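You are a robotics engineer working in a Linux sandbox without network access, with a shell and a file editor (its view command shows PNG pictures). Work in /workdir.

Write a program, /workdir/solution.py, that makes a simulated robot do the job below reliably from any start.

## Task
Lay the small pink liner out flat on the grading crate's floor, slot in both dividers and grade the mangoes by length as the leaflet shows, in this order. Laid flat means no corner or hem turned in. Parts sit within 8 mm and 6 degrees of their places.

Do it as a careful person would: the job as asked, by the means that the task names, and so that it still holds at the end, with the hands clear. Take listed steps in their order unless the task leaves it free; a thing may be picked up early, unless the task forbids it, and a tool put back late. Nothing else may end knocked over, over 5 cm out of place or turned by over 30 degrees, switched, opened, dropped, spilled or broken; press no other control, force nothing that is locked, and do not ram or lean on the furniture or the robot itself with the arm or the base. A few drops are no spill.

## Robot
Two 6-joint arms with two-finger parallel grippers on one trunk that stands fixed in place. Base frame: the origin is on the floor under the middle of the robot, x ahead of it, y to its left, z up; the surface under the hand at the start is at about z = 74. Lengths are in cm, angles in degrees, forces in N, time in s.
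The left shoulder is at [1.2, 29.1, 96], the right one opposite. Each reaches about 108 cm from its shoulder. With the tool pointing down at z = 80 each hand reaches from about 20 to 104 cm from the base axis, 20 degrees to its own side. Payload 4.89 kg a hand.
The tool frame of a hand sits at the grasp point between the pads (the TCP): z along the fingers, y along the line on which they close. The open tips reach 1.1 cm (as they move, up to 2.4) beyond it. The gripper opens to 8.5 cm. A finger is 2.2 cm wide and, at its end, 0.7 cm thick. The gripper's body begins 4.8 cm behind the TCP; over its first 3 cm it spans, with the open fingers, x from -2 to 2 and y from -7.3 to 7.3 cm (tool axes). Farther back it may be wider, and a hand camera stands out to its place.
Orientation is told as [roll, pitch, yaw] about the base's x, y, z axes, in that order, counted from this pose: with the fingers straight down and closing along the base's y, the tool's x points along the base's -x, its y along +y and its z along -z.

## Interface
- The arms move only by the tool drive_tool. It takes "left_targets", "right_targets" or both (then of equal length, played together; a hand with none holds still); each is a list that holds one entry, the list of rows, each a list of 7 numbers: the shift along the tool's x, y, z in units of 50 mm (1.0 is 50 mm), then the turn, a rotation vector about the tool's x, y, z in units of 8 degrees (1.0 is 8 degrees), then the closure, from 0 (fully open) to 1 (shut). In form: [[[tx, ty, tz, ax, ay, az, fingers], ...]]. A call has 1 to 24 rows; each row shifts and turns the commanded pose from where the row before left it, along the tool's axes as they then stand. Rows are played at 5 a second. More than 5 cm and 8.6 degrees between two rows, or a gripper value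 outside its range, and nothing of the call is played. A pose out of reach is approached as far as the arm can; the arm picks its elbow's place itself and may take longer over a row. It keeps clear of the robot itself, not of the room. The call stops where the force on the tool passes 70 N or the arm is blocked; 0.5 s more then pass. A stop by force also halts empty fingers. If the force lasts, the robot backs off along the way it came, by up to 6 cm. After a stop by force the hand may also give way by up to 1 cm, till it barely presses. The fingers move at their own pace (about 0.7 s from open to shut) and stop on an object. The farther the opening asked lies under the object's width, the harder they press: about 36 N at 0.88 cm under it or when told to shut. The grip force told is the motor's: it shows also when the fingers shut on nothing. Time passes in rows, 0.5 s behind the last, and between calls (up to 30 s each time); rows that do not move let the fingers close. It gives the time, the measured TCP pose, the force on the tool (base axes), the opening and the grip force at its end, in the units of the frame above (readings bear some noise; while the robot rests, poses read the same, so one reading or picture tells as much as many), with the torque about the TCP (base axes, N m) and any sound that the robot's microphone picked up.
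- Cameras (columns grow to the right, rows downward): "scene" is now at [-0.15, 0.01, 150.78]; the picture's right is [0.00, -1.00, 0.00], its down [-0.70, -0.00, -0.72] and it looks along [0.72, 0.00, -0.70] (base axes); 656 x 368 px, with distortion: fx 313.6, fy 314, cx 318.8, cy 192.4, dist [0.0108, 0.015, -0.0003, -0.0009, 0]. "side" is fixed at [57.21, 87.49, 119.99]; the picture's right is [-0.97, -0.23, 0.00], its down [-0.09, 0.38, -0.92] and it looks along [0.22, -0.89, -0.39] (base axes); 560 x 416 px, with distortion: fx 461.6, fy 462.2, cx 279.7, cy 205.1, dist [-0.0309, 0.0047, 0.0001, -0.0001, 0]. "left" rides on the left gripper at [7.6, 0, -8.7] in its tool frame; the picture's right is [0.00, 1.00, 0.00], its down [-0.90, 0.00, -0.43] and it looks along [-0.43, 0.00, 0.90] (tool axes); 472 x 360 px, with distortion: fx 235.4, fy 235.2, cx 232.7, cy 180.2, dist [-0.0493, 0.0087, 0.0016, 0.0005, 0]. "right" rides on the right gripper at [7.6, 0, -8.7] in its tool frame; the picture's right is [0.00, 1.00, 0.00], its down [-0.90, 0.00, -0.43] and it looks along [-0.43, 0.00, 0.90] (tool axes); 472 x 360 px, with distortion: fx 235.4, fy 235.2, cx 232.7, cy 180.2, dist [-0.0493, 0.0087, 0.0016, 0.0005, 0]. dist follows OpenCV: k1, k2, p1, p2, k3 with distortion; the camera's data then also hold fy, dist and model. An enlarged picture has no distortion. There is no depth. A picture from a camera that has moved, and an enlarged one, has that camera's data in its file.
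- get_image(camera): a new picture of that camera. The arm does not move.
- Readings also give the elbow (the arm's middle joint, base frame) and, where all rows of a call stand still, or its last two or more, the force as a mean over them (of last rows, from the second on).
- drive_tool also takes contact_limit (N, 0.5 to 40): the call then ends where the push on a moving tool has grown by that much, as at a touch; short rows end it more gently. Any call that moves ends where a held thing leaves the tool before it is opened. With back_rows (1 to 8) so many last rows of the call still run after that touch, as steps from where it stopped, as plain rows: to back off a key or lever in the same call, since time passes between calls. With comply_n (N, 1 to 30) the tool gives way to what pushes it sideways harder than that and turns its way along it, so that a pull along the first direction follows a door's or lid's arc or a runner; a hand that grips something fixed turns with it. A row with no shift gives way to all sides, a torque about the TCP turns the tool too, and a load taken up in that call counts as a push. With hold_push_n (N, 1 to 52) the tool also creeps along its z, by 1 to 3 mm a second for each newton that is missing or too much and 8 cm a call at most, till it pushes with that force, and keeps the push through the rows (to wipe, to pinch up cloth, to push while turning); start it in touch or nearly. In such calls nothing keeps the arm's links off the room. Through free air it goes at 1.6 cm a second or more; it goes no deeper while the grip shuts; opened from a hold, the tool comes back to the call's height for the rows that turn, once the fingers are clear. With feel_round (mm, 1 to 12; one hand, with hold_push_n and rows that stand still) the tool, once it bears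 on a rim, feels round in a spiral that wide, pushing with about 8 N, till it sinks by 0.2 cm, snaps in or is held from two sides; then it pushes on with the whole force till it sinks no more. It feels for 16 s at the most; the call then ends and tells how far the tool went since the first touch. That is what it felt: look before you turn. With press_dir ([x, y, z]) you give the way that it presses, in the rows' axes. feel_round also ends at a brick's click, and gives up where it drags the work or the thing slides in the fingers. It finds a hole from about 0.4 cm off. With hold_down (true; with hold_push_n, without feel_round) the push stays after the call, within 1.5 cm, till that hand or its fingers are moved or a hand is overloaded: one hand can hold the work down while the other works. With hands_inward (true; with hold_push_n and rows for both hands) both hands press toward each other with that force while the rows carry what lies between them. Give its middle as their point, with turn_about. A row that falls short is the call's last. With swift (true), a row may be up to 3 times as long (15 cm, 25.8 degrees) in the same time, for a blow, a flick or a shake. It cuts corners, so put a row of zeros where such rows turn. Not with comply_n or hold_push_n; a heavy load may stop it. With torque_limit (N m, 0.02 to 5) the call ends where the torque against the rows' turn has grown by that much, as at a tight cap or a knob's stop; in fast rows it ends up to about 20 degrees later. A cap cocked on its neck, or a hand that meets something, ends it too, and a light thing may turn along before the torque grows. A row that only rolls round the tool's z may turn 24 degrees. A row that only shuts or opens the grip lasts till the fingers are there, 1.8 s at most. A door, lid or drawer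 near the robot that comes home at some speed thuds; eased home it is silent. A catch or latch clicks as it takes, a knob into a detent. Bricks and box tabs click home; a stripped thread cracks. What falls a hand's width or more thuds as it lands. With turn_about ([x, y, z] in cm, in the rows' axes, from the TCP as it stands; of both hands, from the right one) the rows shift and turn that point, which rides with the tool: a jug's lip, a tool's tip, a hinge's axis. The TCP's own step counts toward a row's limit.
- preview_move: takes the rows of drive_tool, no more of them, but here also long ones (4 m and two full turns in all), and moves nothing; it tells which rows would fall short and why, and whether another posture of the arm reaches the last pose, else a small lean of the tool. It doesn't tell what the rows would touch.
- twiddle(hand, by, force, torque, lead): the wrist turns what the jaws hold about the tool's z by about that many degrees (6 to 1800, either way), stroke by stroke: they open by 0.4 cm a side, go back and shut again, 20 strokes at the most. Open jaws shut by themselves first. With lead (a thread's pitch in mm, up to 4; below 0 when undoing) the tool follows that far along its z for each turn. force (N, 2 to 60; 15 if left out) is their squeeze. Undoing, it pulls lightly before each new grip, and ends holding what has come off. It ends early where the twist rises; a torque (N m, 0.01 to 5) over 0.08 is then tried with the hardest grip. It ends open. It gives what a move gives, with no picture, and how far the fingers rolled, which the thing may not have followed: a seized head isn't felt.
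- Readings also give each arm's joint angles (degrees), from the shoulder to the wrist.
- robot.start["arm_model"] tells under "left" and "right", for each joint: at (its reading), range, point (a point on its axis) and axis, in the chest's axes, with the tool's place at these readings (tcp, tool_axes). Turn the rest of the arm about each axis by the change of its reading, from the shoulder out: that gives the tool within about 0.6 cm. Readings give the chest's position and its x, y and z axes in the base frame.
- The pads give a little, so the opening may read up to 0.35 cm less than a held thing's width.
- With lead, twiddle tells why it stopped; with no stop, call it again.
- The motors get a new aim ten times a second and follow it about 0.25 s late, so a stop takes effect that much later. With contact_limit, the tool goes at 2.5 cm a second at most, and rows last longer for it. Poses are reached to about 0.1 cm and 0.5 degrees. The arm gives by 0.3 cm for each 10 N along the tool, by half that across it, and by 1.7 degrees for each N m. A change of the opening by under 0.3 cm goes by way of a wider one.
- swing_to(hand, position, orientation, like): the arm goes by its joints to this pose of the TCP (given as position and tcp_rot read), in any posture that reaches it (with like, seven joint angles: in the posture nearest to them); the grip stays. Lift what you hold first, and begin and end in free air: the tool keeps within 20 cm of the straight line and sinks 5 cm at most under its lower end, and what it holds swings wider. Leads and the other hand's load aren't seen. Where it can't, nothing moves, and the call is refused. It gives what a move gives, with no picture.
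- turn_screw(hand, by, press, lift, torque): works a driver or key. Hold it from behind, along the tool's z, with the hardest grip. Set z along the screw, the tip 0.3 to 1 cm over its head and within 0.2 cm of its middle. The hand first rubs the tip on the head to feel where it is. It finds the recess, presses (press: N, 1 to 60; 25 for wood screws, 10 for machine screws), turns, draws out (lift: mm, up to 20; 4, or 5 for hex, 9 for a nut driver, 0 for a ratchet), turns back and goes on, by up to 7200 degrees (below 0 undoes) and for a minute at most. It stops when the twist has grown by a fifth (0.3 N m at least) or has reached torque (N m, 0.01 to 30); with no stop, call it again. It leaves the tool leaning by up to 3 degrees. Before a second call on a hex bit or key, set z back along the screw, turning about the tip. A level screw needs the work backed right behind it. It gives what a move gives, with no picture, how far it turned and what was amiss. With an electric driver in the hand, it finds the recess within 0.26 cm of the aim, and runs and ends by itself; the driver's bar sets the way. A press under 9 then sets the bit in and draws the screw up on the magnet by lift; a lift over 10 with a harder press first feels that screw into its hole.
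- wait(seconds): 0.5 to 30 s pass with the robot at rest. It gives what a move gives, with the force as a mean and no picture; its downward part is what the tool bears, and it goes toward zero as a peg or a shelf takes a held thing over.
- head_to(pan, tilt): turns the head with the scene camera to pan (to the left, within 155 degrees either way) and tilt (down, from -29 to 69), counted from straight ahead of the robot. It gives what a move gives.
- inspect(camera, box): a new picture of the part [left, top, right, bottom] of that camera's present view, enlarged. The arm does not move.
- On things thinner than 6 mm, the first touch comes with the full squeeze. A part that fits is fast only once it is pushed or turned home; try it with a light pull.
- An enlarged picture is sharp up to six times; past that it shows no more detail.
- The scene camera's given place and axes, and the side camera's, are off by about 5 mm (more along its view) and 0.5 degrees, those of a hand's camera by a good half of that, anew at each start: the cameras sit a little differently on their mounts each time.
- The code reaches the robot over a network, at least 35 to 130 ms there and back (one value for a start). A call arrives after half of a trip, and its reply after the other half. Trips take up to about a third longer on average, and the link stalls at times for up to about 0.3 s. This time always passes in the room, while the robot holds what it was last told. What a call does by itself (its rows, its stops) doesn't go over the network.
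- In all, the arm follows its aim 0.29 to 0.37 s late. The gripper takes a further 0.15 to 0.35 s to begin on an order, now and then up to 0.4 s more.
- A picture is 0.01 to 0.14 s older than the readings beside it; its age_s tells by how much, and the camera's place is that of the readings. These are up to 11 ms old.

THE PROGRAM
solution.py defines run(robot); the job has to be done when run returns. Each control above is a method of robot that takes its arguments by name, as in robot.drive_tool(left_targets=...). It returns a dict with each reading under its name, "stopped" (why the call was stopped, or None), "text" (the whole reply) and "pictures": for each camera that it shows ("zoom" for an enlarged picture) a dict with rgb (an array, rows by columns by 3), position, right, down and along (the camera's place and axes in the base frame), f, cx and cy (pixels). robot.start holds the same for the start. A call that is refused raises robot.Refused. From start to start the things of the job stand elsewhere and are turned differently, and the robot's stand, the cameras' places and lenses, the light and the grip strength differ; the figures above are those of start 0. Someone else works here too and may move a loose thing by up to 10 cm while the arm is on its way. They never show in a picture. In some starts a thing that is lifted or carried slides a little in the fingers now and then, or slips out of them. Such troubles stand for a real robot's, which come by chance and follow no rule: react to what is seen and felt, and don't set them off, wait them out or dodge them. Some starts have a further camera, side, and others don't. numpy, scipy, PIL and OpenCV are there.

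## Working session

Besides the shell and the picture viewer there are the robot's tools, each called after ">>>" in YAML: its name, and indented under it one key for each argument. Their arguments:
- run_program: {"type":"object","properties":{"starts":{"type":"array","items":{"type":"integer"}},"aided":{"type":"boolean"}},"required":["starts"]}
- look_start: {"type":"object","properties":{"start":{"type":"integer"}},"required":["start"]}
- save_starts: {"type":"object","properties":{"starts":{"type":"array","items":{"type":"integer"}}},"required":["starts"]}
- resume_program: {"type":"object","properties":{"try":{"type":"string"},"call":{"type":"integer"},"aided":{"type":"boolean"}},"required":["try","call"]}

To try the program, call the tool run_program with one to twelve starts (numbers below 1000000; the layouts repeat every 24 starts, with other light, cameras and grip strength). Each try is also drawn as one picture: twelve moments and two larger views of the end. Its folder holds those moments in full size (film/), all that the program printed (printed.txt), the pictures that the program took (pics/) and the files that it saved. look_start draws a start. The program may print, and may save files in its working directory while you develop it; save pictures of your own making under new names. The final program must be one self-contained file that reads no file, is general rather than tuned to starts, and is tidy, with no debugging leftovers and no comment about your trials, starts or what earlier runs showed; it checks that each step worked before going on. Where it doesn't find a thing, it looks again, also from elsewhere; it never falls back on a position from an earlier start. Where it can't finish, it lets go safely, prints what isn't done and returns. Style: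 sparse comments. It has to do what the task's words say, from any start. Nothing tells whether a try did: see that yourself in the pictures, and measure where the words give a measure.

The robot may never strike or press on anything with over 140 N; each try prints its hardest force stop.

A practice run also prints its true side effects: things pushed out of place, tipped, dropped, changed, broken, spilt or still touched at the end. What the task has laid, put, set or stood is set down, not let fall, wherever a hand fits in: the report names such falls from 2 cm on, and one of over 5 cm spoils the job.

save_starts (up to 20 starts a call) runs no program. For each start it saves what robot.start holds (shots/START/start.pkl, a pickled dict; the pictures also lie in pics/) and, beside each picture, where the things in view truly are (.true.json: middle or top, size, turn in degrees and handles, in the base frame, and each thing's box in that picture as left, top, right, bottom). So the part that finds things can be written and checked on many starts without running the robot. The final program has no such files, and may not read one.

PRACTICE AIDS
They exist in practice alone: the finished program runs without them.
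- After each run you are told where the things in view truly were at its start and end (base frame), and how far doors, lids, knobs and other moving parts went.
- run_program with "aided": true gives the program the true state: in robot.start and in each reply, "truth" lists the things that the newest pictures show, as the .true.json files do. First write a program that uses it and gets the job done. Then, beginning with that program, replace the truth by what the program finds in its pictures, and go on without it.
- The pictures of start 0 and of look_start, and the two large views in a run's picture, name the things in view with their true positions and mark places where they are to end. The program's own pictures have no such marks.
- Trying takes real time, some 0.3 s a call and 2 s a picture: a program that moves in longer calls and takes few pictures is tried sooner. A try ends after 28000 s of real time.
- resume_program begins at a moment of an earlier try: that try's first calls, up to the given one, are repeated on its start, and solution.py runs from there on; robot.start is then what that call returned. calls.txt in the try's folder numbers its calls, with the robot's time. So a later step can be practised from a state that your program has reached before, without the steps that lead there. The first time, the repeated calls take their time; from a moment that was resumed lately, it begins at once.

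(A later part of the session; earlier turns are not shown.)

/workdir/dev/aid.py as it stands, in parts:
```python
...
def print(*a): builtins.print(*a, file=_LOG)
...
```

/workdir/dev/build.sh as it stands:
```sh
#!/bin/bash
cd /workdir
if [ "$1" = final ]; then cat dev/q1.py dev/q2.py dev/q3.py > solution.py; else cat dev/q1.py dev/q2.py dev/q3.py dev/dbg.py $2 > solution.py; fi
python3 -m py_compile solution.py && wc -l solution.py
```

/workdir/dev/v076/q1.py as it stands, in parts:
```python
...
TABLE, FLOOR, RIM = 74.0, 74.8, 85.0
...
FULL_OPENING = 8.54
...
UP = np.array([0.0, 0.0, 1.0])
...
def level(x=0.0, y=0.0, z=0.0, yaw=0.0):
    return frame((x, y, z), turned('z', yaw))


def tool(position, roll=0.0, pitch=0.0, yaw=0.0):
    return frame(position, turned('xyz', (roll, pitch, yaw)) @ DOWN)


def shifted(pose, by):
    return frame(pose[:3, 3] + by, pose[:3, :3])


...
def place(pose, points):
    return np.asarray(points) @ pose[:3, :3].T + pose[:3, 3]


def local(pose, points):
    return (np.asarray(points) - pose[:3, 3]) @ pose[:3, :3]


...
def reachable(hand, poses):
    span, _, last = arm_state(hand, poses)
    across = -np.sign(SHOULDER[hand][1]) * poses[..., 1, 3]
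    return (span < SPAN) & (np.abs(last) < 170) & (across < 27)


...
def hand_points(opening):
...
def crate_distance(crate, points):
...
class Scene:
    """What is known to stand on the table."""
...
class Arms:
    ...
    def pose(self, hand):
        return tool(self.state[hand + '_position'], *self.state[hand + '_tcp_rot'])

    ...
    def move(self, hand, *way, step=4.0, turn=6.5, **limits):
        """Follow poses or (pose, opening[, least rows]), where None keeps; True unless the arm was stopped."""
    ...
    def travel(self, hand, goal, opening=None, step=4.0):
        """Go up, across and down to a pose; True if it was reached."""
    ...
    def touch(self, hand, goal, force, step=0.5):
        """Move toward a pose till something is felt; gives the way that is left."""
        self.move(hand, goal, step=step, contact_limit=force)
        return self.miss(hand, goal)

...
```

View /tmp/m.png

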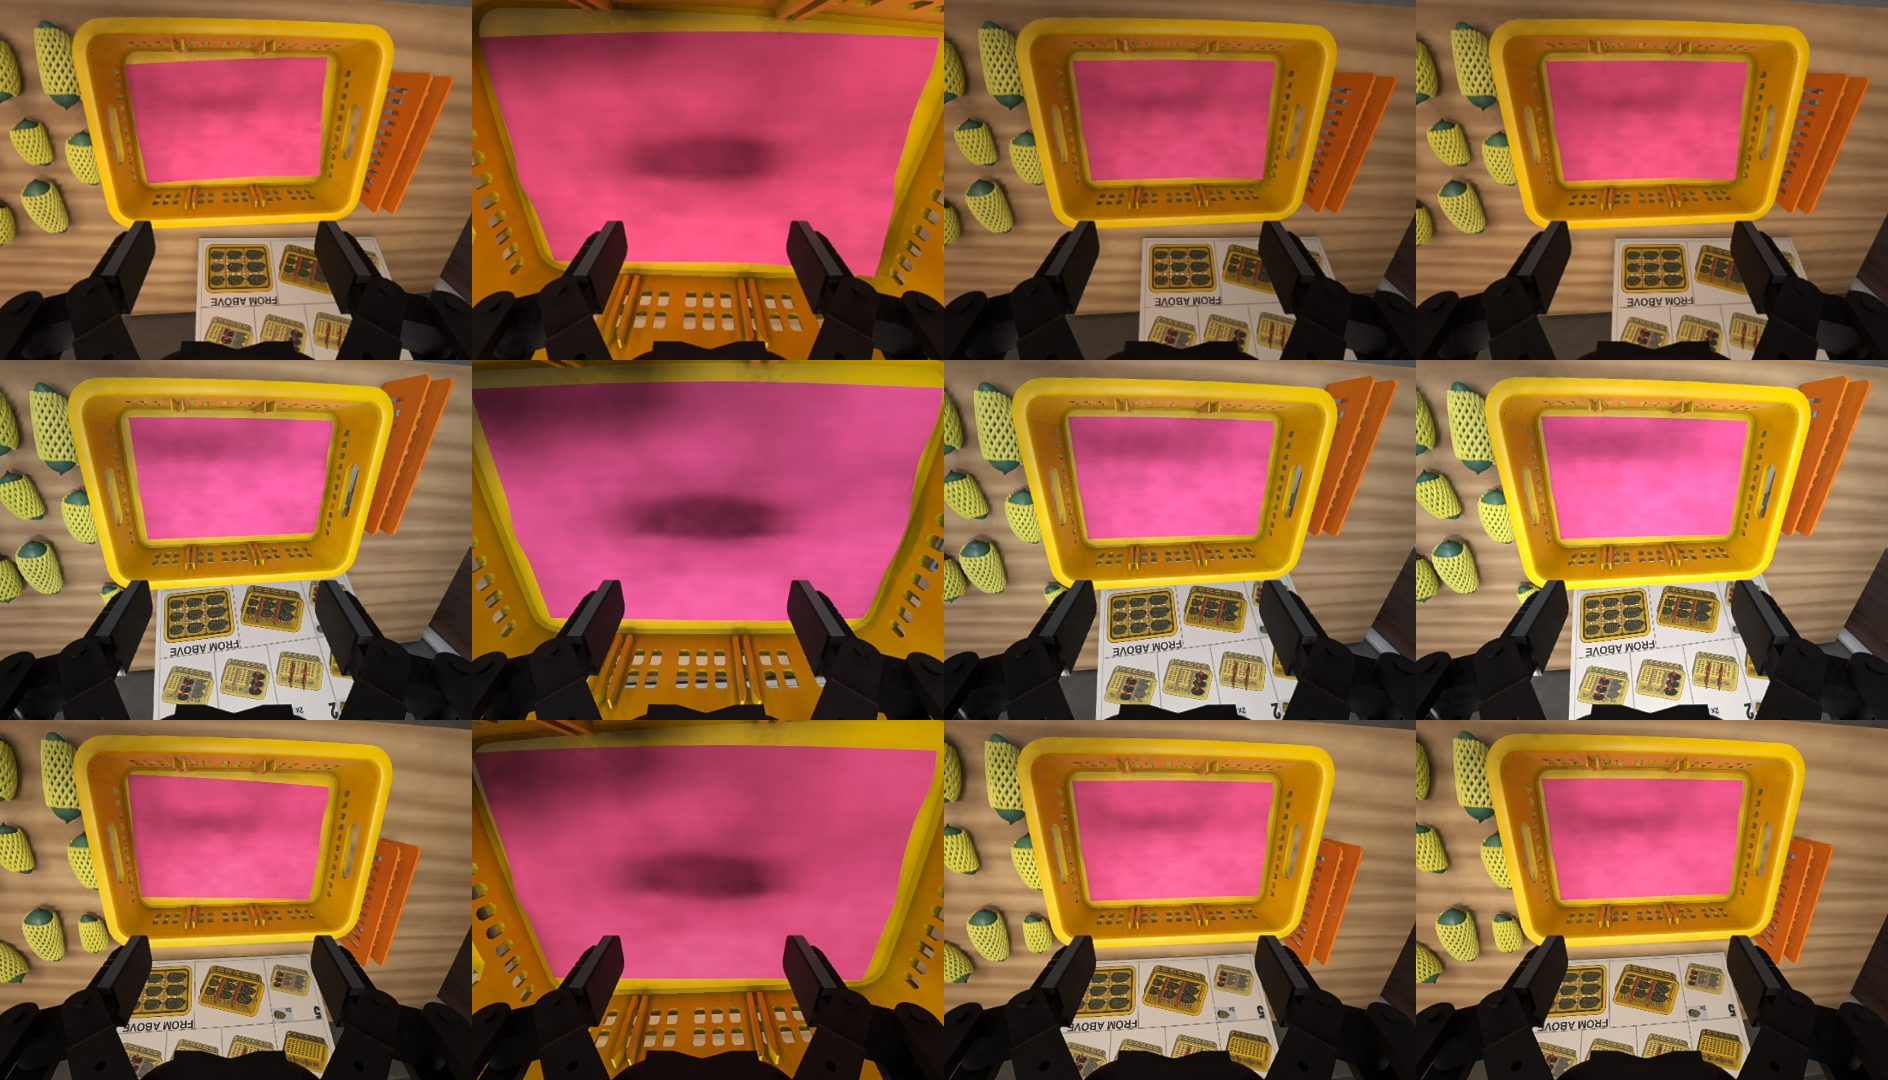

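```bash
cd /workdir; cat dev/q1.py > solution.py; cat >> solution.py <<'E'

def run(robot):
    arms = Arms(robot)
    def show(tag):
        r = robot.get_image(camera='scene')
        for t in r.get('truth', []):
            if 'liner' in t['name']: print(tag, t['top_z'], t['own_corners'])
    lane = level(79, -13, FLOOR, -90)
    sc = Scene(level(79, -13, 0, -90))
    hand = 'right'
    for x, y, f in ((-14, 4.3, 3), (-14, 0, 3), (-14, -4.3, 3), (-9, 4.3, 3), (-14.5, 4.3, 8), (-14.5, 2, 8)):
        p = max((lane @ tool((x, y, 0), 0, k, 180) for k in (-16, 16)), key=lambda p: -local(lane, p[:3, 3] + 5 * p[:3, 2])[0])
        print('gap', crate_distance(sc.crate, place(shifted(p, 3 * UP), hand_points(FULL_OPENING))).min(), reachable(hand, p))
        if arms.pose(hand)[2, 3] > 85: arms.travel(hand, shifted(p, 5 * UP), FULL_OPENING)
        else: arms.move(hand, shifted(p, 5 * UP), step=1.5)
        left = arms.touch(hand, p, f)
        show('down %.2f %s' % (left, arms.state[hand + '_force']))
        arms.move(hand, shifted(p, 5 * UP), step=1.5)
        show((x, y, f))
E
```

```text
(no output)
```

>>> resume_program:
  try: "076_start319"
  call: 55
  aided: true

```text
start 319: the program ran to its end; ended at 163 s after 30 calls; force stops 0; side effects: none; picture: runs/080_start319/film.png
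truly, at the start (base frame, cm): small pink liner middle [80.0, 30.5, 74.1], its own corners [[63.9, 19.5, 74.0], [96.9, 20.7, 74.0], [96.1, 41.5, 74.0], [63.1, 40.4, 74.0]], 100% lying open; grading crate's floor top [79.0, -13.0, 74.8], turned -90.0 degrees; crate divider middle [90.6, 16.1, 79.1], turned 3.0 degrees; crate divider middle [90.8, 12.5, 79.1], turned 3.0 degrees; long netted mango middle [70.9, -38.4, 76.5], turned 3.0 degrees; long netted mango middle [93.1, -48.4, 76.5], turned -179.0 degrees; long netted mango middle [81.1, -60.0, 76.5], turned 4.0 degrees; medium netted mango middle [85.0, -39.7, 76.3], turned 178.0 degrees; medium netted mango middle [68.2, -48.0, 76.3], turned -6.0 degrees; medium netted mango middle [101.9, -59.4, 76.3], turned -3.0 degrees; short netted mango middle [99.6, -36.1, 76.1], turned 2.0 degrees; short netted mango middle [79.6, -49.3, 76.1], turned -180.0 degrees; short netted mango middle [65.5, -57.0, 76.1], turned 178.0 degrees; grading crate middle [79.0, -13.0, 79.5], turned -90.0 degrees
truly, at the end (base frame, cm): small pink liner middle [79.0, -12.9, 75.0], its own corners [[68.6, 3.6, 74.8], [68.7, -29.4, 74.8], [89.6, -29.3, 74.8], [89.3, 3.7, 75.6]], 100% lying open; grading crate's floor top [79.0, -13.0, 74.8], turned -90.0 degrees; crate divider middle [90.6, 16.1, 79.1], turned 3.0 degrees; crate divider middle [90.8, 12.5, 79.1], turned 3.0 degrees; long netted mango middle [70.9, -38.4, 76.5], turned 3.0 degrees; long netted mango middle [93.1, -48.4, 76.5], turned -179.0 degrees; long netted mango middle [81.1, -60.0, 76.5], turned 4.0 degrees; medium netted mango middle [85.0, -39.7, 76.3], turned 178.0 degrees; medium netted mango middle [68.2, -48.0, 76.3], turned -6.0 degrees; medium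 netted mango middle [101.9, -59.4, 76.3], turned -3.0 degrees; short netted mango middle [99.6, -36.1, 76.1], turned 2.0 degrees; short netted mango middle [79.6, -49.3, 76.1], turned -180.0 degrees; short netted mango middle [65.5, -57.0, 76.1], turned 178.0 degrees; grading crate middle [79.0, -13.0, 79.5], turned -90.0 degrees; divider holder middle [90.7, 14.3, 75.1], turned 3.0 degrees; grading leaflet middle [116.6, -13.8, 87.3], turned -88.0 degrees
gap 0.6882114463492819 True
down 1.42 [0.1, -1.0, 2.1] 75.8 [[68.4, 3.7, 74.8], [68.6, -29.3, 74.8], [89.5, -29.2, 74.8], [89.2, 3.8, 75.0]]
(-14, 4.3, 3) 76.1 [[68.4, 3.6, 74.8], [68.6, -29.4, 74.8], [89.5, -29.2, 74.8], [89.2, 3.8, 75.8]]
gap 1.638045834853699 True
down 1.42 [0.0, 0.9, 0.7] 75.6 [[68.4, 3.7, 74.8], [68.5, -29.3, 74.8], [89.5, -29.2, 74.8], [89.1, 3.8, 75.1]]
(-14, 0, 3) 76.2 [[68.4, 3.6, 74.8], [68.5, -29.4, 74.8], [89.5, -29.2, 74.8], [89.1, 3.8, 75.7]]
gap 0.6882114463492854 True
down 1.42 [0.1, 0.3, 0.6] 76.2 [[68.4, 3.6, 74.8], [68.6, -29.4, 74.8], [89.5, -29.2, 74.8], [89.2, 3.7, 76.1]]
(-14, -4.3, 3) 76.1 [[68.4, 3.6, 74.8], [68.6, -29.4, 74.8], [89.5, -29.2, 74.8], [89.2, 3.7, 75.9]]
gap 0.6882114463492819 True
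down 1.42 [-0.2, -0.3, 1.7] 76.4 [[68.5, 3.6, 74.8], [68.6, -29.4, 74.8], [89.5, -29.2, 74.8], [89.3, 3.7, 76.1]]
(-9, 4.3, 3) 76.4 [[68.5, 3.6, 74.8], [68.6, -29.4, 74.8], [89.5, -29.2, 74.8], [89.2, 3.7, 76.2]]
gap 0.6882114463492819 True
down 1.42 [0.9, 0.1, 1.8] 75.8 [[68.5, 3.7, 74.8], [68.6, -29.3, 74.8], [89.5, -29.2, 74.8], [89.3, 3.7, 75.0]]
(-14.5, 4.3, 8) 76.1 [[68.5, 3.6, 74.8], [68.6, -29.4, 74.8], [89.5, -29.2, 74.8], [89.2, 3.7, 75.8]]
gap 1.638045834853699 True
down 1.42 [0.6, -0.8, 1.1] 75.7 [[68.6, 3.7, 74.8], [68.7, -29.3, 74.8], [89.6, -29.2, 74.8], [89.4, 3.8, 74.9]]
(-14.5, 2, 8) 76.1 [[68.6, 3.6, 74.8], [68.7, -29.4, 74.8], [89.6, -29.3, 74.8], [89.3, 3.7, 75.6]]
```

```bash
cd /workdir; cp solution.py dev/pat_test.py; cp dev/v076/solution.py solution.py
```

```text
(no output)
```

```bash
cd /workdir; dev/build.sh final; cmp solution.py runs/076_start319/solution.py && echo same
```

```text
1270 solution.py
same
```

>>> run_program:
  starts: [324,325,326,327,328,329,330,331,332,333,334,335]
  aided: false

```text
start 324: the program ran to its end; ended at 680 s after 267 calls; force stops 0; side effects: none; picture: runs/081_start324/film.png
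truly, at the start (base frame, cm): small pink liner middle [80.0, 35.5, 74.1], its own corners [[63.9, 24.5, 74.0], [96.9, 25.6, 74.0], [96.1, 46.5, 74.0], [63.2, 45.4, 74.0]], 100% lying open; grading crate's floor top [79.0, -8.0, 74.8], turned -90.0 degrees; crate divider middle [88.7, 21.0, 79.1], turned -12.0 degrees; crate divider middle [88.0, 17.5, 79.1], turned -12.0 degrees; long netted mango middle [70.7, -33.4, 76.5], turned 6.0 degrees; long netted mango middle [93.2, -44.2, 76.5], turned 177.0 degrees; long netted mango middle [80.7, -53.8, 76.5], turned -19.0 degrees; medium netted mango middle [84.3, -35.2, 76.3], turned -178.0 degrees; medium netted mango middle [68.2, -44.1, 76.3], turned 2.0 degrees; medium netted mango middle [98.0, -53.2, 76.3], turned 12.0 degrees; short netted mango middle [97.0, -33.3, 76.1], turned 1.0 degrees; short netted mango middle [80.3, -43.9, 76.1], turned 174.0 degrees; short netted mango middle [68.1, -57.4, 76.1], turned -180.0 degrees; grading crate middle [79.0, -8.0, 79.5], turned -90.0 degrees; divider holder middle [88.4, 19.2, 75.1], turned -12.0 degrees
truly, at the end (base frame, cm): small pink liner middle [78.9, -7.9, 74.9], its own corners [[68.4, 8.6, 74.8], [68.5, -24.4, 74.8], [89.5, -24.4, 74.8], [89.3, 8.6, 74.8]], 100% lying open; grading crate's floor top [79.0, -8.0, 74.8], turned -90.0 degrees; crate divider middle [79.1, -4.1, 79.5], turned 0.0 degrees; crate divider middle [79.2, -15.8, 79.5], turned 0.0 degrees; long netted mango middle [79.2, 2.9, 77.3], turned -91.0 degrees; long netted mango middle [71.7, 2.8, 77.3], turned -89.0 degrees; long netted mango middle [86.8, 2.9, 77.3], turned -89.0 degrees; medium netted mango middle [71.5, -10.1, 77.1], turned -88.0 degrees; medium netted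 mango middle [86.6, -10.0, 77.1], turned -89.0 degrees; medium netted mango middle [79.2, -10.2, 77.1], turned -90.0 degrees; short netted mango middle [79.3, -20.9, 76.9], turned -93.0 degrees; short netted mango middle [86.7, -20.8, 76.9], turned -90.0 degrees; short netted mango middle [71.6, -20.8, 76.9], turned -90.0 degrees

start 325: the program ran to its end; ended at 804 s after 314 calls; force stops 0; side effects: none; picture: runs/081_start325/film.png
truly, at the start (base frame, cm): small pink liner middle [80.0, 30.5, 74.1], its own corners [[63.9, 19.5, 74.0], [96.9, 20.7, 74.0], [96.1, 41.5, 74.0], [63.1, 40.4, 74.0]], 100% lying open; grading crate's floor top [80.1, -18.0, 74.8], turned -5.0 degrees; crate divider middle [86.7, 12.2, 79.1], turned -11.0 degrees; crate divider middle [86.0, 8.7, 79.1], turned -11.0 degrees; long netted mango middle [69.2, -39.8, 76.5], turned 3.0 degrees; long netted mango middle [95.0, -48.9, 76.5], turned -177.0 degrees; long netted mango middle [80.0, -58.9, 76.5], turned 3.0 degrees; medium netted mango middle [83.6, -39.7, 76.3], turned 180.0 degrees; medium netted mango middle [67.0, -47.7, 76.3], turned 3.0 degrees; medium netted mango middle [94.5, -59.4, 76.3], turned 25.0 degrees; short netted mango middle [102.2, -40.1, 76.1], turned -7.0 degrees; short netted mango middle [82.2, -48.0, 76.1], turned -164.0 degrees; short netted mango middle [66.4, -57.1, 76.1], turned 170.0 degrees
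truly, at the end (base frame, cm): small pink liner middle [79.9, -17.7, 74.9], its own corners [[62.6, -26.7, 74.8], [95.5, -29.5, 74.8], [97.1, -8.5, 74.8], [64.2, -6.3, 74.8]], 100% lying open; grading crate's floor top [80.1, -18.0, 74.8], turned -5.0 degrees; crate divider middle [76.3, -17.6, 79.5], turned -95.0 degrees; crate divider middle [87.9, -18.5, 79.5], turned -95.0 degrees; long netted mango middle [69.4, -17.4, 77.3], turned -5.0 degrees; long netted mango middle [69.8, -8.9, 77.3], turned -6.0 degrees; long netted mango middle [68.5, -24.2, 77.3], turned -4.0 degrees; medium netted mango middle [82.1, -18.1, 77.1], turned -5.0 degrees; medium netted mango middle [81.4, -25.6, 77.1], turned -4.0 degrees; medium netted mango middle [82.8, -10.6, 77.1], turned -4.0 degrees; short netted mango middle [93.0, -19.2, 76.9], turned -4.0 degrees; short netted mango middle [93.6, -11.6, 76.9], turned -5.0 degrees; short netted mango middle [92.0, -26.9, 76.9], turned -5.0 degrees

start 326: the program ran to its end; ended at 926 s after 352 calls; force stops 0; side effects: none; picture: runs/081_start326/film.png
truly, at the start (base frame, cm): small pink liner middle [85.0, 40.5, 74.1], its own corners [[68.9, 29.5, 74.0], [101.9, 30.6, 74.0], [101.1, 51.5, 74.0], [68.2, 50.4, 74.0]], 100% lying open; grading crate's floor top [84.0, -3.0, 74.8], turned -90.0 degrees; crate divider middle [90.7, 24.5, 79.1], turned -2.0 degrees; crate divider middle [90.5, 20.9, 79.1], turned -2.0 degrees; long netted mango middle [72.8, -28.9, 76.5], turned 4.0 degrees; long netted mango middle [98.9, -39.1, 76.5], turned 179.0 degrees; long netted mango middle [85.5, -48.1, 76.5], turned 1.0 degrees; medium netted mango middle [87.0, -28.5, 76.3], turned -173.0 degrees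; medium netted mango middle [72.3, -36.7, 76.3], turned 0.0 degrees; medium netted mango middle [105.5, -49.0, 76.3], turned 26.0 degrees; short netted mango middle [106.8, -28.4, 76.1], turned -2.0 degrees; short netted mango middle [86.2, -38.8, 76.1], turned -180.0 degrees; short netted mango middle [72.6, -45.3, 76.1], turned 165.0 degrees
truly, at the end (base frame, cm): small pink liner middle [84.1, -3.1, 74.9], its own corners [[73.9, 13.5, 74.8], [73.4, -19.5, 74.8], [94.4, -19.8, 74.8], [94.8, 13.2, 75.1]], 100% lying open; grading crate's floor top [84.0, -3.1, 74.8], turned -90.0 degrees; crate divider middle [84.1, 0.8, 79.5], turned 0.0 degrees; crate divider middle [84.0, -10.9, 79.5], turned 0.0 degrees; long netted mango middle [84.3, 7.9, 77.3], turned -90.0 degrees; long netted mango middle [76.7, 8.0, 77.3], turned -88.0 degrees; long netted mango middle [91.7, 7.8, 77.3], turned -90.0 degrees; medium netted mango middle [84.3, -5.1, 77.1], turned -91.0 degrees; medium netted mango middle [76.7, -5.0, 77.1], turned -91.0 degrees; medium netted mango middle [91.7, -5.1, 77.1], turned -91.0 degrees; short netted mango middle [84.2, -15.9, 76.9], turned -91.0 degrees; short netted mango middle [91.7, -16.1, 76.9], turned -89.0 degrees; short netted mango middle [76.8, -16.0, 76.9], turned -90.0 degrees

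start 327: the program ran to its end; ended at 705 s after 283 calls; force stops 0; side effects: none; picture: runs/081_start327/film.png
truly, at the start (base frame, cm): small pink liner middle [80.0, 40.5, 74.1], its own corners [[63.9, 29.5, 74.0], [96.9, 30.6, 74.0], [96.1, 51.5, 74.0], [63.2, 50.4, 74.0]], 100% lying open; grading crate's floor top [79.0, -3.0, 74.8], turned -90.0 degrees; crate divider middle [87.9, 25.7, 79.1], turned -8.0 degrees; crate divider middle [87.4, 22.2, 79.1], turned -8.0 degrees; long netted mango middle [67.8, -28.4, 76.5], turned 4.0 degrees; long netted mango middle [93.8, -39.2, 76.5], turned 178.0 degrees; long netted mango middle [80.9, -52.2, 76.5], turned -4.0 degrees; medium netted mango middle [81.8, -29.2, 76.3], turned 164.0 degrees; medium netted mango middle [68.6, -37.1, 76.3], turned -9.0 degrees; medium netted mango middle [95.7, -49.1, 76.3], turned -18.0 degrees; short netted mango middle [98.2, -28.4, 76.1], turned 2.0 degrees; short netted mango middle [81.6, -39.6, 76.1], turned -180.0 degrees; short netted mango middle [66.9, -47.0, 76.1], turned 168.0 degrees; grading crate middle [79.0, -3.0, 79.5], turned -90.0 degrees
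truly, at the end (base frame, cm): small pink liner middle [79.0, -3.1, 74.9], its own corners [[68.6, 13.4, 74.8], [68.5, -19.6, 74.8], [89.5, -19.6, 74.8], [89.4, 13.4, 75.4]], 100% lying open; grading crate's floor top [79.0, -3.0, 74.8], turned -90.0 degrees; crate divider middle [79.0, 0.8, 79.5], turned 0.0 degrees; crate divider middle [79.0, -11.0, 79.5], turned 0.0 degrees; long netted mango middle [79.2, 7.9, 77.3], turned -90.0 degrees; long netted mango middle [71.7, 7.7, 77.3], turned -90.0 degrees; long netted mango middle [86.5, 7.9, 77.3], turned -90.0 degrees; medium netted mango middle [71.7, -4.8, 77.1], turned -89.0 degrees; medium netted mango middle [79.1, -5.2, 77.1], turned -89.0 degrees; medium netted mango middle [86.7, -5.4, 77.1], turned -91.0 degrees; short netted mango middle [79.2, -16.0, 76.9], turned -90.0 degrees; short netted mango middle [71.5, -15.7, 76.9], turned -91.0 degrees; short netted mango middle [86.5, -15.9, 76.9], turned -90.0 degrees

start 328: the program ran to its end; ended at 842 s after 319 calls; force stops 0; side effects: none; picture: runs/081_start328/film.png
truly, at the start (base frame, cm): small pink liner middle [80.0, 40.5, 74.1], its own corners [[63.9, 29.5, 74.0], [96.9, 30.6, 74.0], [96.1, 51.5, 74.0], [63.2, 50.4, 74.0]], 100% lying open; grading crate's floor top [80.1, -4.1, 74.8], turned -179.0 degrees; crate divider middle [76.3, 18.8, 79.1], turned 9.0 degrees; crate divider middle [76.8, 15.3, 79.1], turned 9.0 degrees; long netted mango middle [69.2, -27.8, 76.5], turned 24.0 degrees; long netted mango middle [96.2, -39.6, 76.5], turned 176.0 degrees; long netted mango middle [80.3, -47.8, 76.5], turned -3.0 degrees; medium netted mango middle [83.6, -28.6, 76.3], turned 173.0 degrees;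 medium netted mango middle [67.9, -38.3, 76.3], turned -3.0 degrees; medium netted mango middle [98.0, -51.4, 76.3], turned 8.0 degrees; short netted mango middle [102.2, -28.0, 76.1], turned -33.0 degrees; short netted mango middle [80.1, -38.0, 76.1], turned 178.0 degrees; short netted mango middle [65.1, -49.0, 76.1], turned 175.0 degrees; divider holder middle [76.6, 17.1, 75.1], turned 9.0 degrees; grading crate middle [80.1, -4.1, 79.5], turned -179.0 degrees
truly, at the end (base frame, cm): small pink liner middle [80.2, -3.9, 74.9], its own corners [[63.8, -14.5, 74.8], [96.8, -14.1, 74.8], [96.6, 6.6, 74.8], [63.6, 6.3, 74.8]], 100% lying open; grading crate's floor top [80.2, -4.1, 74.8], turned -179.0 degrees; crate divider middle [72.3, -4.2, 79.5], turned -89.0 degrees; crate divider middle [84.0, -3.9, 79.5], turned -90.0 degrees; long netted mango middle [91.0, -11.8, 77.3], turned -179.0 degrees; long netted mango middle [90.9, 3.4, 77.3], turned -180.0 degrees; long netted mango middle [90.7, -4.2, 77.3], turned 180.0 degrees; medium netted mango middle [78.1, 3.3, 77.1], turned -177.0 degrees; medium netted mango middle [78.3, -11.4, 77.1], turned -177.0 degrees; medium netted mango middle [78.0, -4.3, 77.1], turned -180.0 degrees; short netted mango middle [67.1, -4.4, 76.9], turned -179.0 degrees; short netted mango middle [67.4, -12.1, 76.9], turned -178.0 degrees; short netted mango middle [67.4, 3.2, 76.9], turned -177.0 degrees

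start 329: the program ran to its end; ended at 983 s after 406 calls; force stops 0; side effects: none; picture: runs/081_start329/film.png
truly, at the start (base frame, cm): small pink liner middle [85.0, 40.5, 74.1], its own corners [[68.9, 29.5, 74.0], [101.9, 30.6, 74.0], [101.1, 51.5, 74.0], [68.2, 50.4, 74.0]], 100% lying open; grading crate's floor top [84.0, -3.0, 74.8], turned -90.0 degrees; crate divider middle [90.5, 24.3, 79.1], turned 1.0 degrees; crate divider middle [90.5, 20.7, 79.1], turned 1.0 degrees; long netted mango middle [75.7, -28.6, 76.5], turned 3.0 degrees; long netted mango middle [98.1, -38.6, 76.5], turned -178.0 degrees; long netted mango middle [86.0, -47.3, 76.5], turned -8.0 degrees; medium netted mango middle [89.6, -28.1, 76.3], turned -173.0 degrees; medium netted mango middle [72.2, -39.8, 76.3], turned -1.0 degrees; medium netted mango middle [107.5, -49.4, 76.3], turned 26.0 degrees; short netted mango middle [110.2, -28.2, 76.1], turned 17.0 degrees; short netted mango middle [84.8, -37.5, 76.1], turned -171.0 degrees; short netted mango middle [71.4, -48.6, 76.1], turned 171.0 degrees
truly, at the end (base frame, cm): small pink liner middle [84.2, -3.1, 74.8], its own corners [[74.3, 13.7, 74.8], [73.2, -19.3, 74.8], [94.2, -20.0, 74.8], [95.3, 13.0, 74.8]], 100% lying open; grading crate's floor top [84.0, -2.9, 74.8], turned -90.0 degrees; crate divider middle [84.2, 1.0, 79.5], turned 0.0 degrees; crate divider middle [84.2, -10.8, 79.5], turned 0.0 degrees; long netted mango middle [83.9, 7.8, 77.3], turned -89.0 degrees; long netted mango middle [76.7, 7.8, 77.4], turned -88.0 degrees; long netted mango middle [92.0, 7.7, 77.3], turned -90.0 degrees; medium netted mango middle [84.4, -5.2, 77.1], turned -89.0 degrees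; medium netted mango middle [76.7, -4.9, 77.1], turned -91.0 degrees; medium netted mango middle [91.7, -5.2, 77.1], turned -90.0 degrees; short netted mango middle [84.1, -15.8, 76.9], turned -89.0 degrees; short netted mango middle [76.7, -16.1, 76.9], turned -87.0 degrees; short netted mango middle [91.9, -15.8, 76.9], turned -88.0 degrees

start 330: the program ran to its end; ended at 899 s after 358 calls; force stops 0; side effects: none; picture: runs/081_start330/film.png
truly, at the start (base frame, cm): small pink liner middle [80.0, 40.5, 74.1], its own corners [[63.9, 29.5, 74.0], [96.8, 30.7, 74.0], [96.1, 51.5, 74.0], [63.1, 50.4, 74.0]], 100% lying open; grading crate's floor top [79.0, -3.0, 74.8], turned -90.0 degrees; crate divider middle [90.0, 25.8, 79.1], turned 1.0 degrees; crate divider middle [90.0, 22.2, 79.1], turned 1.0 degrees; long netted mango middle [67.3, -28.9, 76.5], turned 5.0 degrees; long netted mango middle [97.6, -38.9, 76.5], turned 178.0 degrees; long netted mango middle [80.7, -52.1, 76.5], turned 2.0 degrees; medium netted mango middle [82.4, -29.9, 76.3], turned 172.0 degrees; medium netted mango middle [68.2, -38.0, 76.3], turned -10.0 degrees; medium netted mango middle [94.7, -52.5, 76.3], turned 37.0 degrees; short netted mango middle [102.2, -28.9, 76.1], turned 8.0 degrees; short netted mango middle [82.0, -41.5, 76.1], turned -152.0 degrees; short netted mango middle [66.7, -49.2, 76.1], turned -157.0 degrees; grading crate middle [79.0, -3.0, 79.5], turned -90.0 degrees
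truly, at the end (base frame, cm): small pink liner middle [78.9, -2.9, 74.8], its own corners [[68.6, 13.7, 74.8], [68.1, -19.3, 74.8], [89.1, -19.6, 74.8], [89.6, 13.4, 74.8]], 100% lying open; grading crate's floor top [78.8, -3.0, 74.8], turned -90.0 degrees; crate divider middle [79.0, 1.0, 79.5], turned 0.0 degrees; crate divider middle [78.9, -10.8, 79.5], turned 0.0 degrees; long netted mango middle [79.2, 8.0, 77.4], turned -90.0 degrees; long netted mango middle [71.6, 8.0, 77.3], turned -89.0 degrees; long netted mango middle [86.6, 8.0, 77.3], turned -91.0 degrees; medium netted mango middle [71.4, -5.2, 77.1], turned -89.0 degrees; medium netted mango middle [86.6, -4.9, 77.1], turned -89.0 degrees; medium netted mango middle [79.1, -5.1, 77.1], turned -90.0 degrees; short netted mango middle [79.1, -16.0, 76.9], turned -88.0 degrees; short netted mango middle [86.5, -15.6, 76.9], turned -88.0 degrees; short netted mango middle [71.5, -15.7, 76.9], turned -90.0 degrees

start 331: the program ran to its end; ended at 815 s after 318 calls; force stops 0; side effects: none; picture: runs/081_start331/film.png
truly, at the start (base frame, cm): small pink liner middle [80.0, 30.5, 74.1], its own corners [[63.9, 19.5, 74.0], [96.9, 20.7, 74.0], [96.1, 41.5, 74.0], [63.1, 40.4, 74.0]], 100% lying open; grading crate's floor top [79.0, -13.0, 74.8], turned -90.0 degrees; crate divider middle [74.4, 17.0, 79.1], turned -3.0 degrees; crate divider middle [74.3, 13.4, 79.1], turned -3.0 degrees; long netted mango middle [69.7, -40.2, 76.5], turned 2.0 degrees; long netted mango middle [94.5, -49.4, 76.5], turned 176.0 degrees; long netted mango middle [80.1, -59.7, 76.5], turned 2.0 degrees; medium netted mango middle [84.5, -38.9, 76.3], turned -174.0 degrees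; medium netted mango middle [69.1, -48.3, 76.3], turned -6.0 degrees; medium netted mango middle [97.1, -58.9, 76.3], turned 22.0 degrees; short netted mango middle [102.4, -39.4, 76.1], turned -5.0 degrees; short netted mango middle [81.1, -50.6, 76.1], turned 173.0 degrees; short netted mango middle [67.4, -59.4, 76.1], turned 178.0 degrees; divider holder middle [74.4, 15.2, 75.1], turned -3.0 degrees; grading crate middle [79.0, -13.0, 79.5], turned -90.0 degrees
truly, at the end (base frame, cm): small pink liner middle [79.0, -12.7, 74.9], its own corners [[68.8, 4.0, 74.8], [68.3, -29.1, 74.8], [89.3, -29.3, 74.8], [89.6, 3.7, 75.1]], 100% lying open; grading crate's floor top [79.0, -13.0, 74.8], turned -90.0 degrees; crate divider middle [79.1, -9.1, 79.5], turned 0.0 degrees; crate divider middle [79.1, -20.8, 79.5], turned 0.0 degrees; long netted mango middle [79.3, -2.1, 77.3], turned -90.0 degrees; long netted mango middle [71.7, -2.2, 77.3], turned -91.0 degrees; long netted mango middle [86.6, -2.0, 77.3], turned -91.0 degrees; medium netted mango middle [79.3, -15.2, 77.1], turned -89.0 degrees; medium netted mango middle [71.7, -15.0, 77.1], turned -90.0 degrees; medium netted mango middle [86.7, -14.8, 77.1], turned -88.0 degrees; short netted mango middle [79.1, -25.7, 76.9], turned -91.0 degrees; short netted mango middle [86.6, -25.9, 76.9], turned -87.0 degrees; short netted mango middle [71.6, -26.1, 76.9], turned -89.0 degrees

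start 332: the program ran to its end; ended at 729 s after 296 calls; force stops 0; side effects: none; picture: runs/081_start332/film.png
truly, at the start (base frame, cm): small pink liner middle [80.0, 40.5, 74.1], its own corners [[63.9, 29.5, 74.0], [96.9, 30.6, 74.0], [96.1, 51.5, 74.0], [63.2, 50.4, 74.0]], 100% lying open; grading crate's floor top [79.0, -3.0, 74.8], turned -90.0 degrees; crate divider middle [79.9, 25.5, 79.1], turned 4.0 degrees; crate divider middle [80.1, 21.9, 79.1], turned 4.0 degrees; long netted mango middle [70.2, -30.6, 76.5], turned 2.0 degrees; long netted mango middle [94.2, -39.1, 76.5], turned -176.0 degrees; long netted mango middle [80.4, -49.3, 76.5], turned -5.0 degrees; medium netted mango middle [84.3, -30.2, 76.3], turned -178.0 degrees; medium netted mango middle [67.7, -39.0, 76.3], turned -5.0 degrees; medium netted mango middle [95.9, -47.5, 76.3], turned 6.0 degrees; short netted mango middle [98.0, -30.5, 76.1], turned -12.0 degrees; short netted mango middle [81.4, -38.7, 76.1], turned 178.0 degrees; short netted mango middle [66.8, -52.0, 76.1], turned -165.0 degrees; grading crate middle [79.0, -3.0, 79.5], turned -90.0 degrees; divider holder middle [80.0, 23.7, 75.1], turned 4.0 degrees
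truly, at the end (base frame, cm): small pink liner middle [78.8, -2.9, 74.9], its own corners [[68.6, 13.7, 74.8], [68.2, -19.3, 74.8], [89.2, -19.5, 74.8], [89.3, 13.5, 74.9]], 100% lying open; grading crate's floor top [79.0, -3.1, 74.8], turned -90.0 degrees; crate divider middle [79.2, 0.9, 79.5], turned 0.0 degrees; crate divider middle [78.9, -10.9, 79.5], turned 0.0 degrees; long netted mango middle [79.2, 7.8, 77.3], turned -90.0 degrees; long netted mango middle [86.6, 8.0, 77.3], turned -89.0 degrees; long netted mango middle [71.6, 7.8, 77.3], turned -90.0 degrees; medium netted mango middle [71.6, -5.1, 77.1], turned -89.0 degrees; medium netted mango middle [86.6, -4.8, 77.1], turned -91.0 degrees; medium netted mango middle [79.3, -5.3, 77.1], turned -89.0 degrees; short netted mango middle [79.1, -16.0, 76.9], turned -89.0 degrees; short netted mango middle [86.4, -15.6, 76.9], turned -89.0 degrees; short netted mango middle [71.5, -15.8, 76.9], turned -87.0 degrees

start 333: the program ran to its end; ended at 778 s after 305 calls; force stops 0; side effects: none; picture: runs/081_start333/film.png
truly, at the start (base frame, cm): small pink liner middle [80.0, 40.5, 74.1], its own corners [[63.9, 29.5, 74.0], [96.8, 30.7, 74.0], [96.1, 51.5, 74.0], [63.1, 50.4, 74.0]], 100% lying open; grading crate's floor top [79.0, -3.0, 74.8], turned -90.0 degrees; crate divider middle [89.5, 25.7, 79.1], turned 0.0 degrees; crate divider middle [89.5, 22.1, 79.1], turned 0.0 degrees; long netted mango middle [68.5, -28.5, 76.5], turned -2.0 degrees; long netted mango middle [95.7, -39.3, 76.5], turned 175.0 degrees; long netted mango middle [80.8, -49.6, 76.5], turned -1.0 degrees; medium netted mango middle [81.7, -27.9, 76.3], turned -180.0 degrees;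 medium netted mango middle [66.8, -38.6, 76.3], turned -15.0 degrees; medium netted mango middle [101.3, -49.4, 76.3], turned 29.0 degrees; short netted mango middle [95.7, -30.3, 76.1], turned 2.0 degrees; short netted mango middle [79.3, -40.0, 76.1], turned -173.0 degrees; short netted mango middle [67.0, -51.2, 76.1], turned 175.0 degrees; grading crate middle [79.0, -3.0, 79.5], turned -90.0 degrees; divider holder middle [89.5, 23.9, 75.1], turned 0.0 degrees
truly, at the end (base frame, cm): small pink liner middle [78.7, -3.2, 74.9], its own corners [[68.4, 13.4, 74.8], [68.1, -19.6, 74.8], [89.1, -19.7, 74.8], [89.2, 13.3, 75.0]], 100% lying open; grading crate's floor top [79.0, -3.1, 74.8], turned -90.0 degrees; crate divider middle [79.1, 0.8, 79.5], turned 0.0 degrees; crate divider middle [79.0, -10.9, 79.5], turned 0.0 degrees; long netted mango middle [79.3, 7.7, 77.3], turned -90.0 degrees; long netted mango middle [71.6, 7.8, 77.3], turned -90.0 degrees; long netted mango middle [86.8, 7.8, 77.3], turned -89.0 degrees; medium netted mango middle [79.2, -5.1, 77.1], turned -89.0 degrees; medium netted mango middle [71.7, -5.1, 77.1], turned -90.0 degrees; medium netted mango middle [86.6, -4.8, 77.1], turned -91.0 degrees; short netted mango middle [79.2, -16.0, 76.9], turned -89.0 degrees; short netted mango middle [71.6, -16.0, 76.9], turned -89.0 degrees; short netted mango middle [86.7, -15.9, 76.9], turned -89.0 degrees

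start 334: the program ran to its end; ended at 771 s after 311 calls; force stops 0; side effects: none; picture: runs/081_start334/film.png
truly, at the start (base frame, cm): small pink liner middle [80.0, 35.5, 74.1], its own corners [[63.9, 24.5, 74.0], [96.8, 25.7, 74.0], [96.1, 46.5, 74.0], [63.1, 45.4, 74.0]], 100% lying open; grading crate's floor top [79.0, -8.0, 74.8], turned -90.0 degrees; crate divider middle [79.4, 20.0, 79.1], turned -7.0 degrees; crate divider middle [78.9, 16.4, 79.1], turned -7.0 degrees; long netted mango middle [69.3, -33.8, 76.5], turned -4.0 degrees; long netted mango middle [93.8, -44.2, 76.5], turned 178.0 degrees; long netted mango middle [80.7, -53.6, 76.5], turned -5.0 degrees; medium netted mango middle [82.8, -33.5, 76.3], turned 177.0 degrees; medium netted mango middle [68.1, -43.3, 76.3], turned 1.0 degrees; medium netted mango middle [98.8, -53.7, 76.3], turned -23.0 degrees; short netted mango middle [98.2, -35.2, 76.1], turned 13.0 degrees; short netted mango middle [81.1, -44.2, 76.1], turned -177.0 degrees; short netted mango middle [67.9, -56.4, 76.1], turned -174.0 degrees; grading crate middle [79.0, -8.0, 79.5], turned -90.0 degrees; divider holder middle [79.1, 18.2, 75.1], turned -7.0 degrees
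truly, at the end (base frame, cm): small pink liner middle [78.9, -8.0, 74.9], its own corners [[68.6, 8.7, 74.8], [68.2, -24.3, 74.8], [89.2, -24.6, 74.8], [89.5, 8.4, 74.8]], 100% lying open; grading crate's floor top [79.0, -8.0, 74.8], turned -90.0 degrees; crate divider middle [79.2, -4.1, 79.5], turned 0.0 degrees; crate divider middle [79.0, -15.9, 79.5], turned 0.0 degrees; long netted mango middle [79.4, 3.1, 77.3], turned -89.0 degrees; long netted mango middle [86.7, 2.8, 77.3], turned -89.0 degrees; long netted mango middle [71.8, 2.9, 77.3], turned -90.0 degrees; medium netted mango middle [79.3, -10.0, 77.1], turned -89.0 degrees; medium netted mango middle [71.6, -10.1, 77.1], turned -90.0 degrees; medium netted mango middle [87.1, -10.0, 77.1], turned -90.0 degrees; short netted mango middle [79.2, -20.6, 76.9], turned -92.0 degrees; short netted mango middle [86.8, -21.0, 76.9], turned -89.0 degrees; short netted mango middle [71.5, -21.1, 76.9], turned -87.0 degrees

start 335: the program ran to its end; ended at 761 s after 300 calls; force stops 0; side effects: none; picture: runs/081_start335/film.png
truly, at the start (base frame, cm): small pink liner middle [80.0, 40.5, 74.1], its own corners [[63.9, 29.5, 74.0], [96.8, 30.7, 74.0], [96.1, 51.5, 74.0], [63.1, 50.4, 74.0]], 100% lying open; grading crate's floor top [79.0, -3.0, 74.8], turned -90.0 degrees; crate divider middle [81.6, 24.6, 79.1], turned -3.0 degrees; crate divider middle [81.4, 21.0, 79.1], turned -3.0 degrees; long netted mango middle [70.5, -29.1, 76.5], turned -5.0 degrees; long netted mango middle [94.4, -38.9, 76.5], turned -178.0 degrees; long netted mango middle [80.9, -50.4, 76.5], turned 4.0 degrees; medium netted mango middle [84.7, -28.2, 76.3], turned -172.0 degrees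; medium netted mango middle [68.9, -39.4, 76.3], turned 4.0 degrees; medium netted mango middle [99.1, -49.7, 76.3], turned -9.0 degrees; short netted mango middle [99.7, -24.9, 76.1], turned -10.0 degrees; short netted mango middle [81.9, -37.9, 76.1], turned -179.0 degrees; short netted mango middle [66.5, -48.8, 76.1], turned 165.0 degrees; grading crate middle [79.0, -3.0, 79.5], turned -90.0 degrees; divider holder middle [81.5, 22.8, 75.1], turned -3.0 degrees
truly, at the end (base frame, cm): small pink liner middle [78.8, -3.0, 74.9], its own corners [[68.5, 13.6, 74.8], [68.3, -19.4, 74.8], [89.3, -19.5, 74.8], [89.2, 13.5, 74.9]], 100% lying open; grading crate's floor top [79.0, -3.0, 74.8], turned -90.0 degrees; crate divider middle [79.0, 0.9, 79.5], turned 0.0 degrees; crate divider middle [78.9, -10.9, 79.5], turned 0.0 degrees; long netted mango middle [79.1, 8.0, 77.3], turned -89.0 degrees; long netted mango middle [71.7, 7.9, 77.3], turned -91.0 degrees; long netted mango middle [86.9, 8.0, 77.3], turned -92.0 degrees; medium netted mango middle [79.3, -5.0, 77.1], turned -90.0 degrees; medium netted mango middle [71.6, -4.9, 77.1], turned -90.0 degrees; medium netted mango middle [86.5, -5.0, 77.1], turned -88.0 degrees; short netted mango middle [79.1, -15.9, 76.9], turned -92.0 degrees; short netted mango middle [71.5, -15.8, 76.9], turned -89.0 degrees; short netted mango middle [86.7, -15.7, 76.9], turned -89.0 degrees
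```

```bash
cd /workdir; cmp solution.py runs/081_start335/solution.py && echo "solution.py is the tested file"; grep -nE "open\(|pickle|truth|print\(" solution.py; cat runs/081_start3*/printed.txt | grep -c "Not done"; python3 -m pyflakes solution.py 2>/dev/null | head
```

```text
solution.py is the tested file
1266:        print(f'Not done: {", ".join(name for name, _ in steps)} ({trouble}).')
0
```

View /workdir/runs/081_start329/film.png

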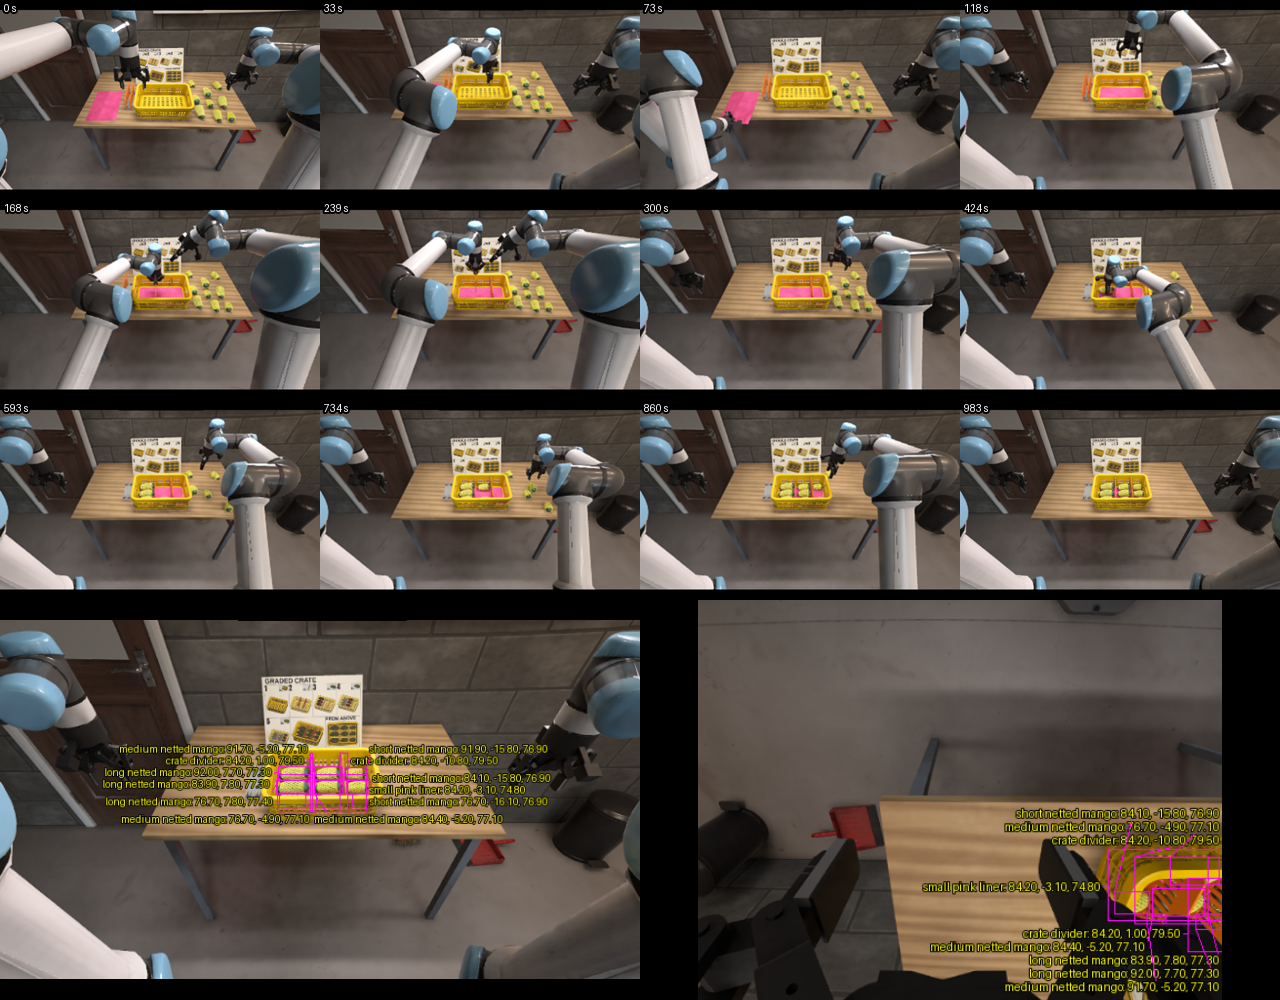

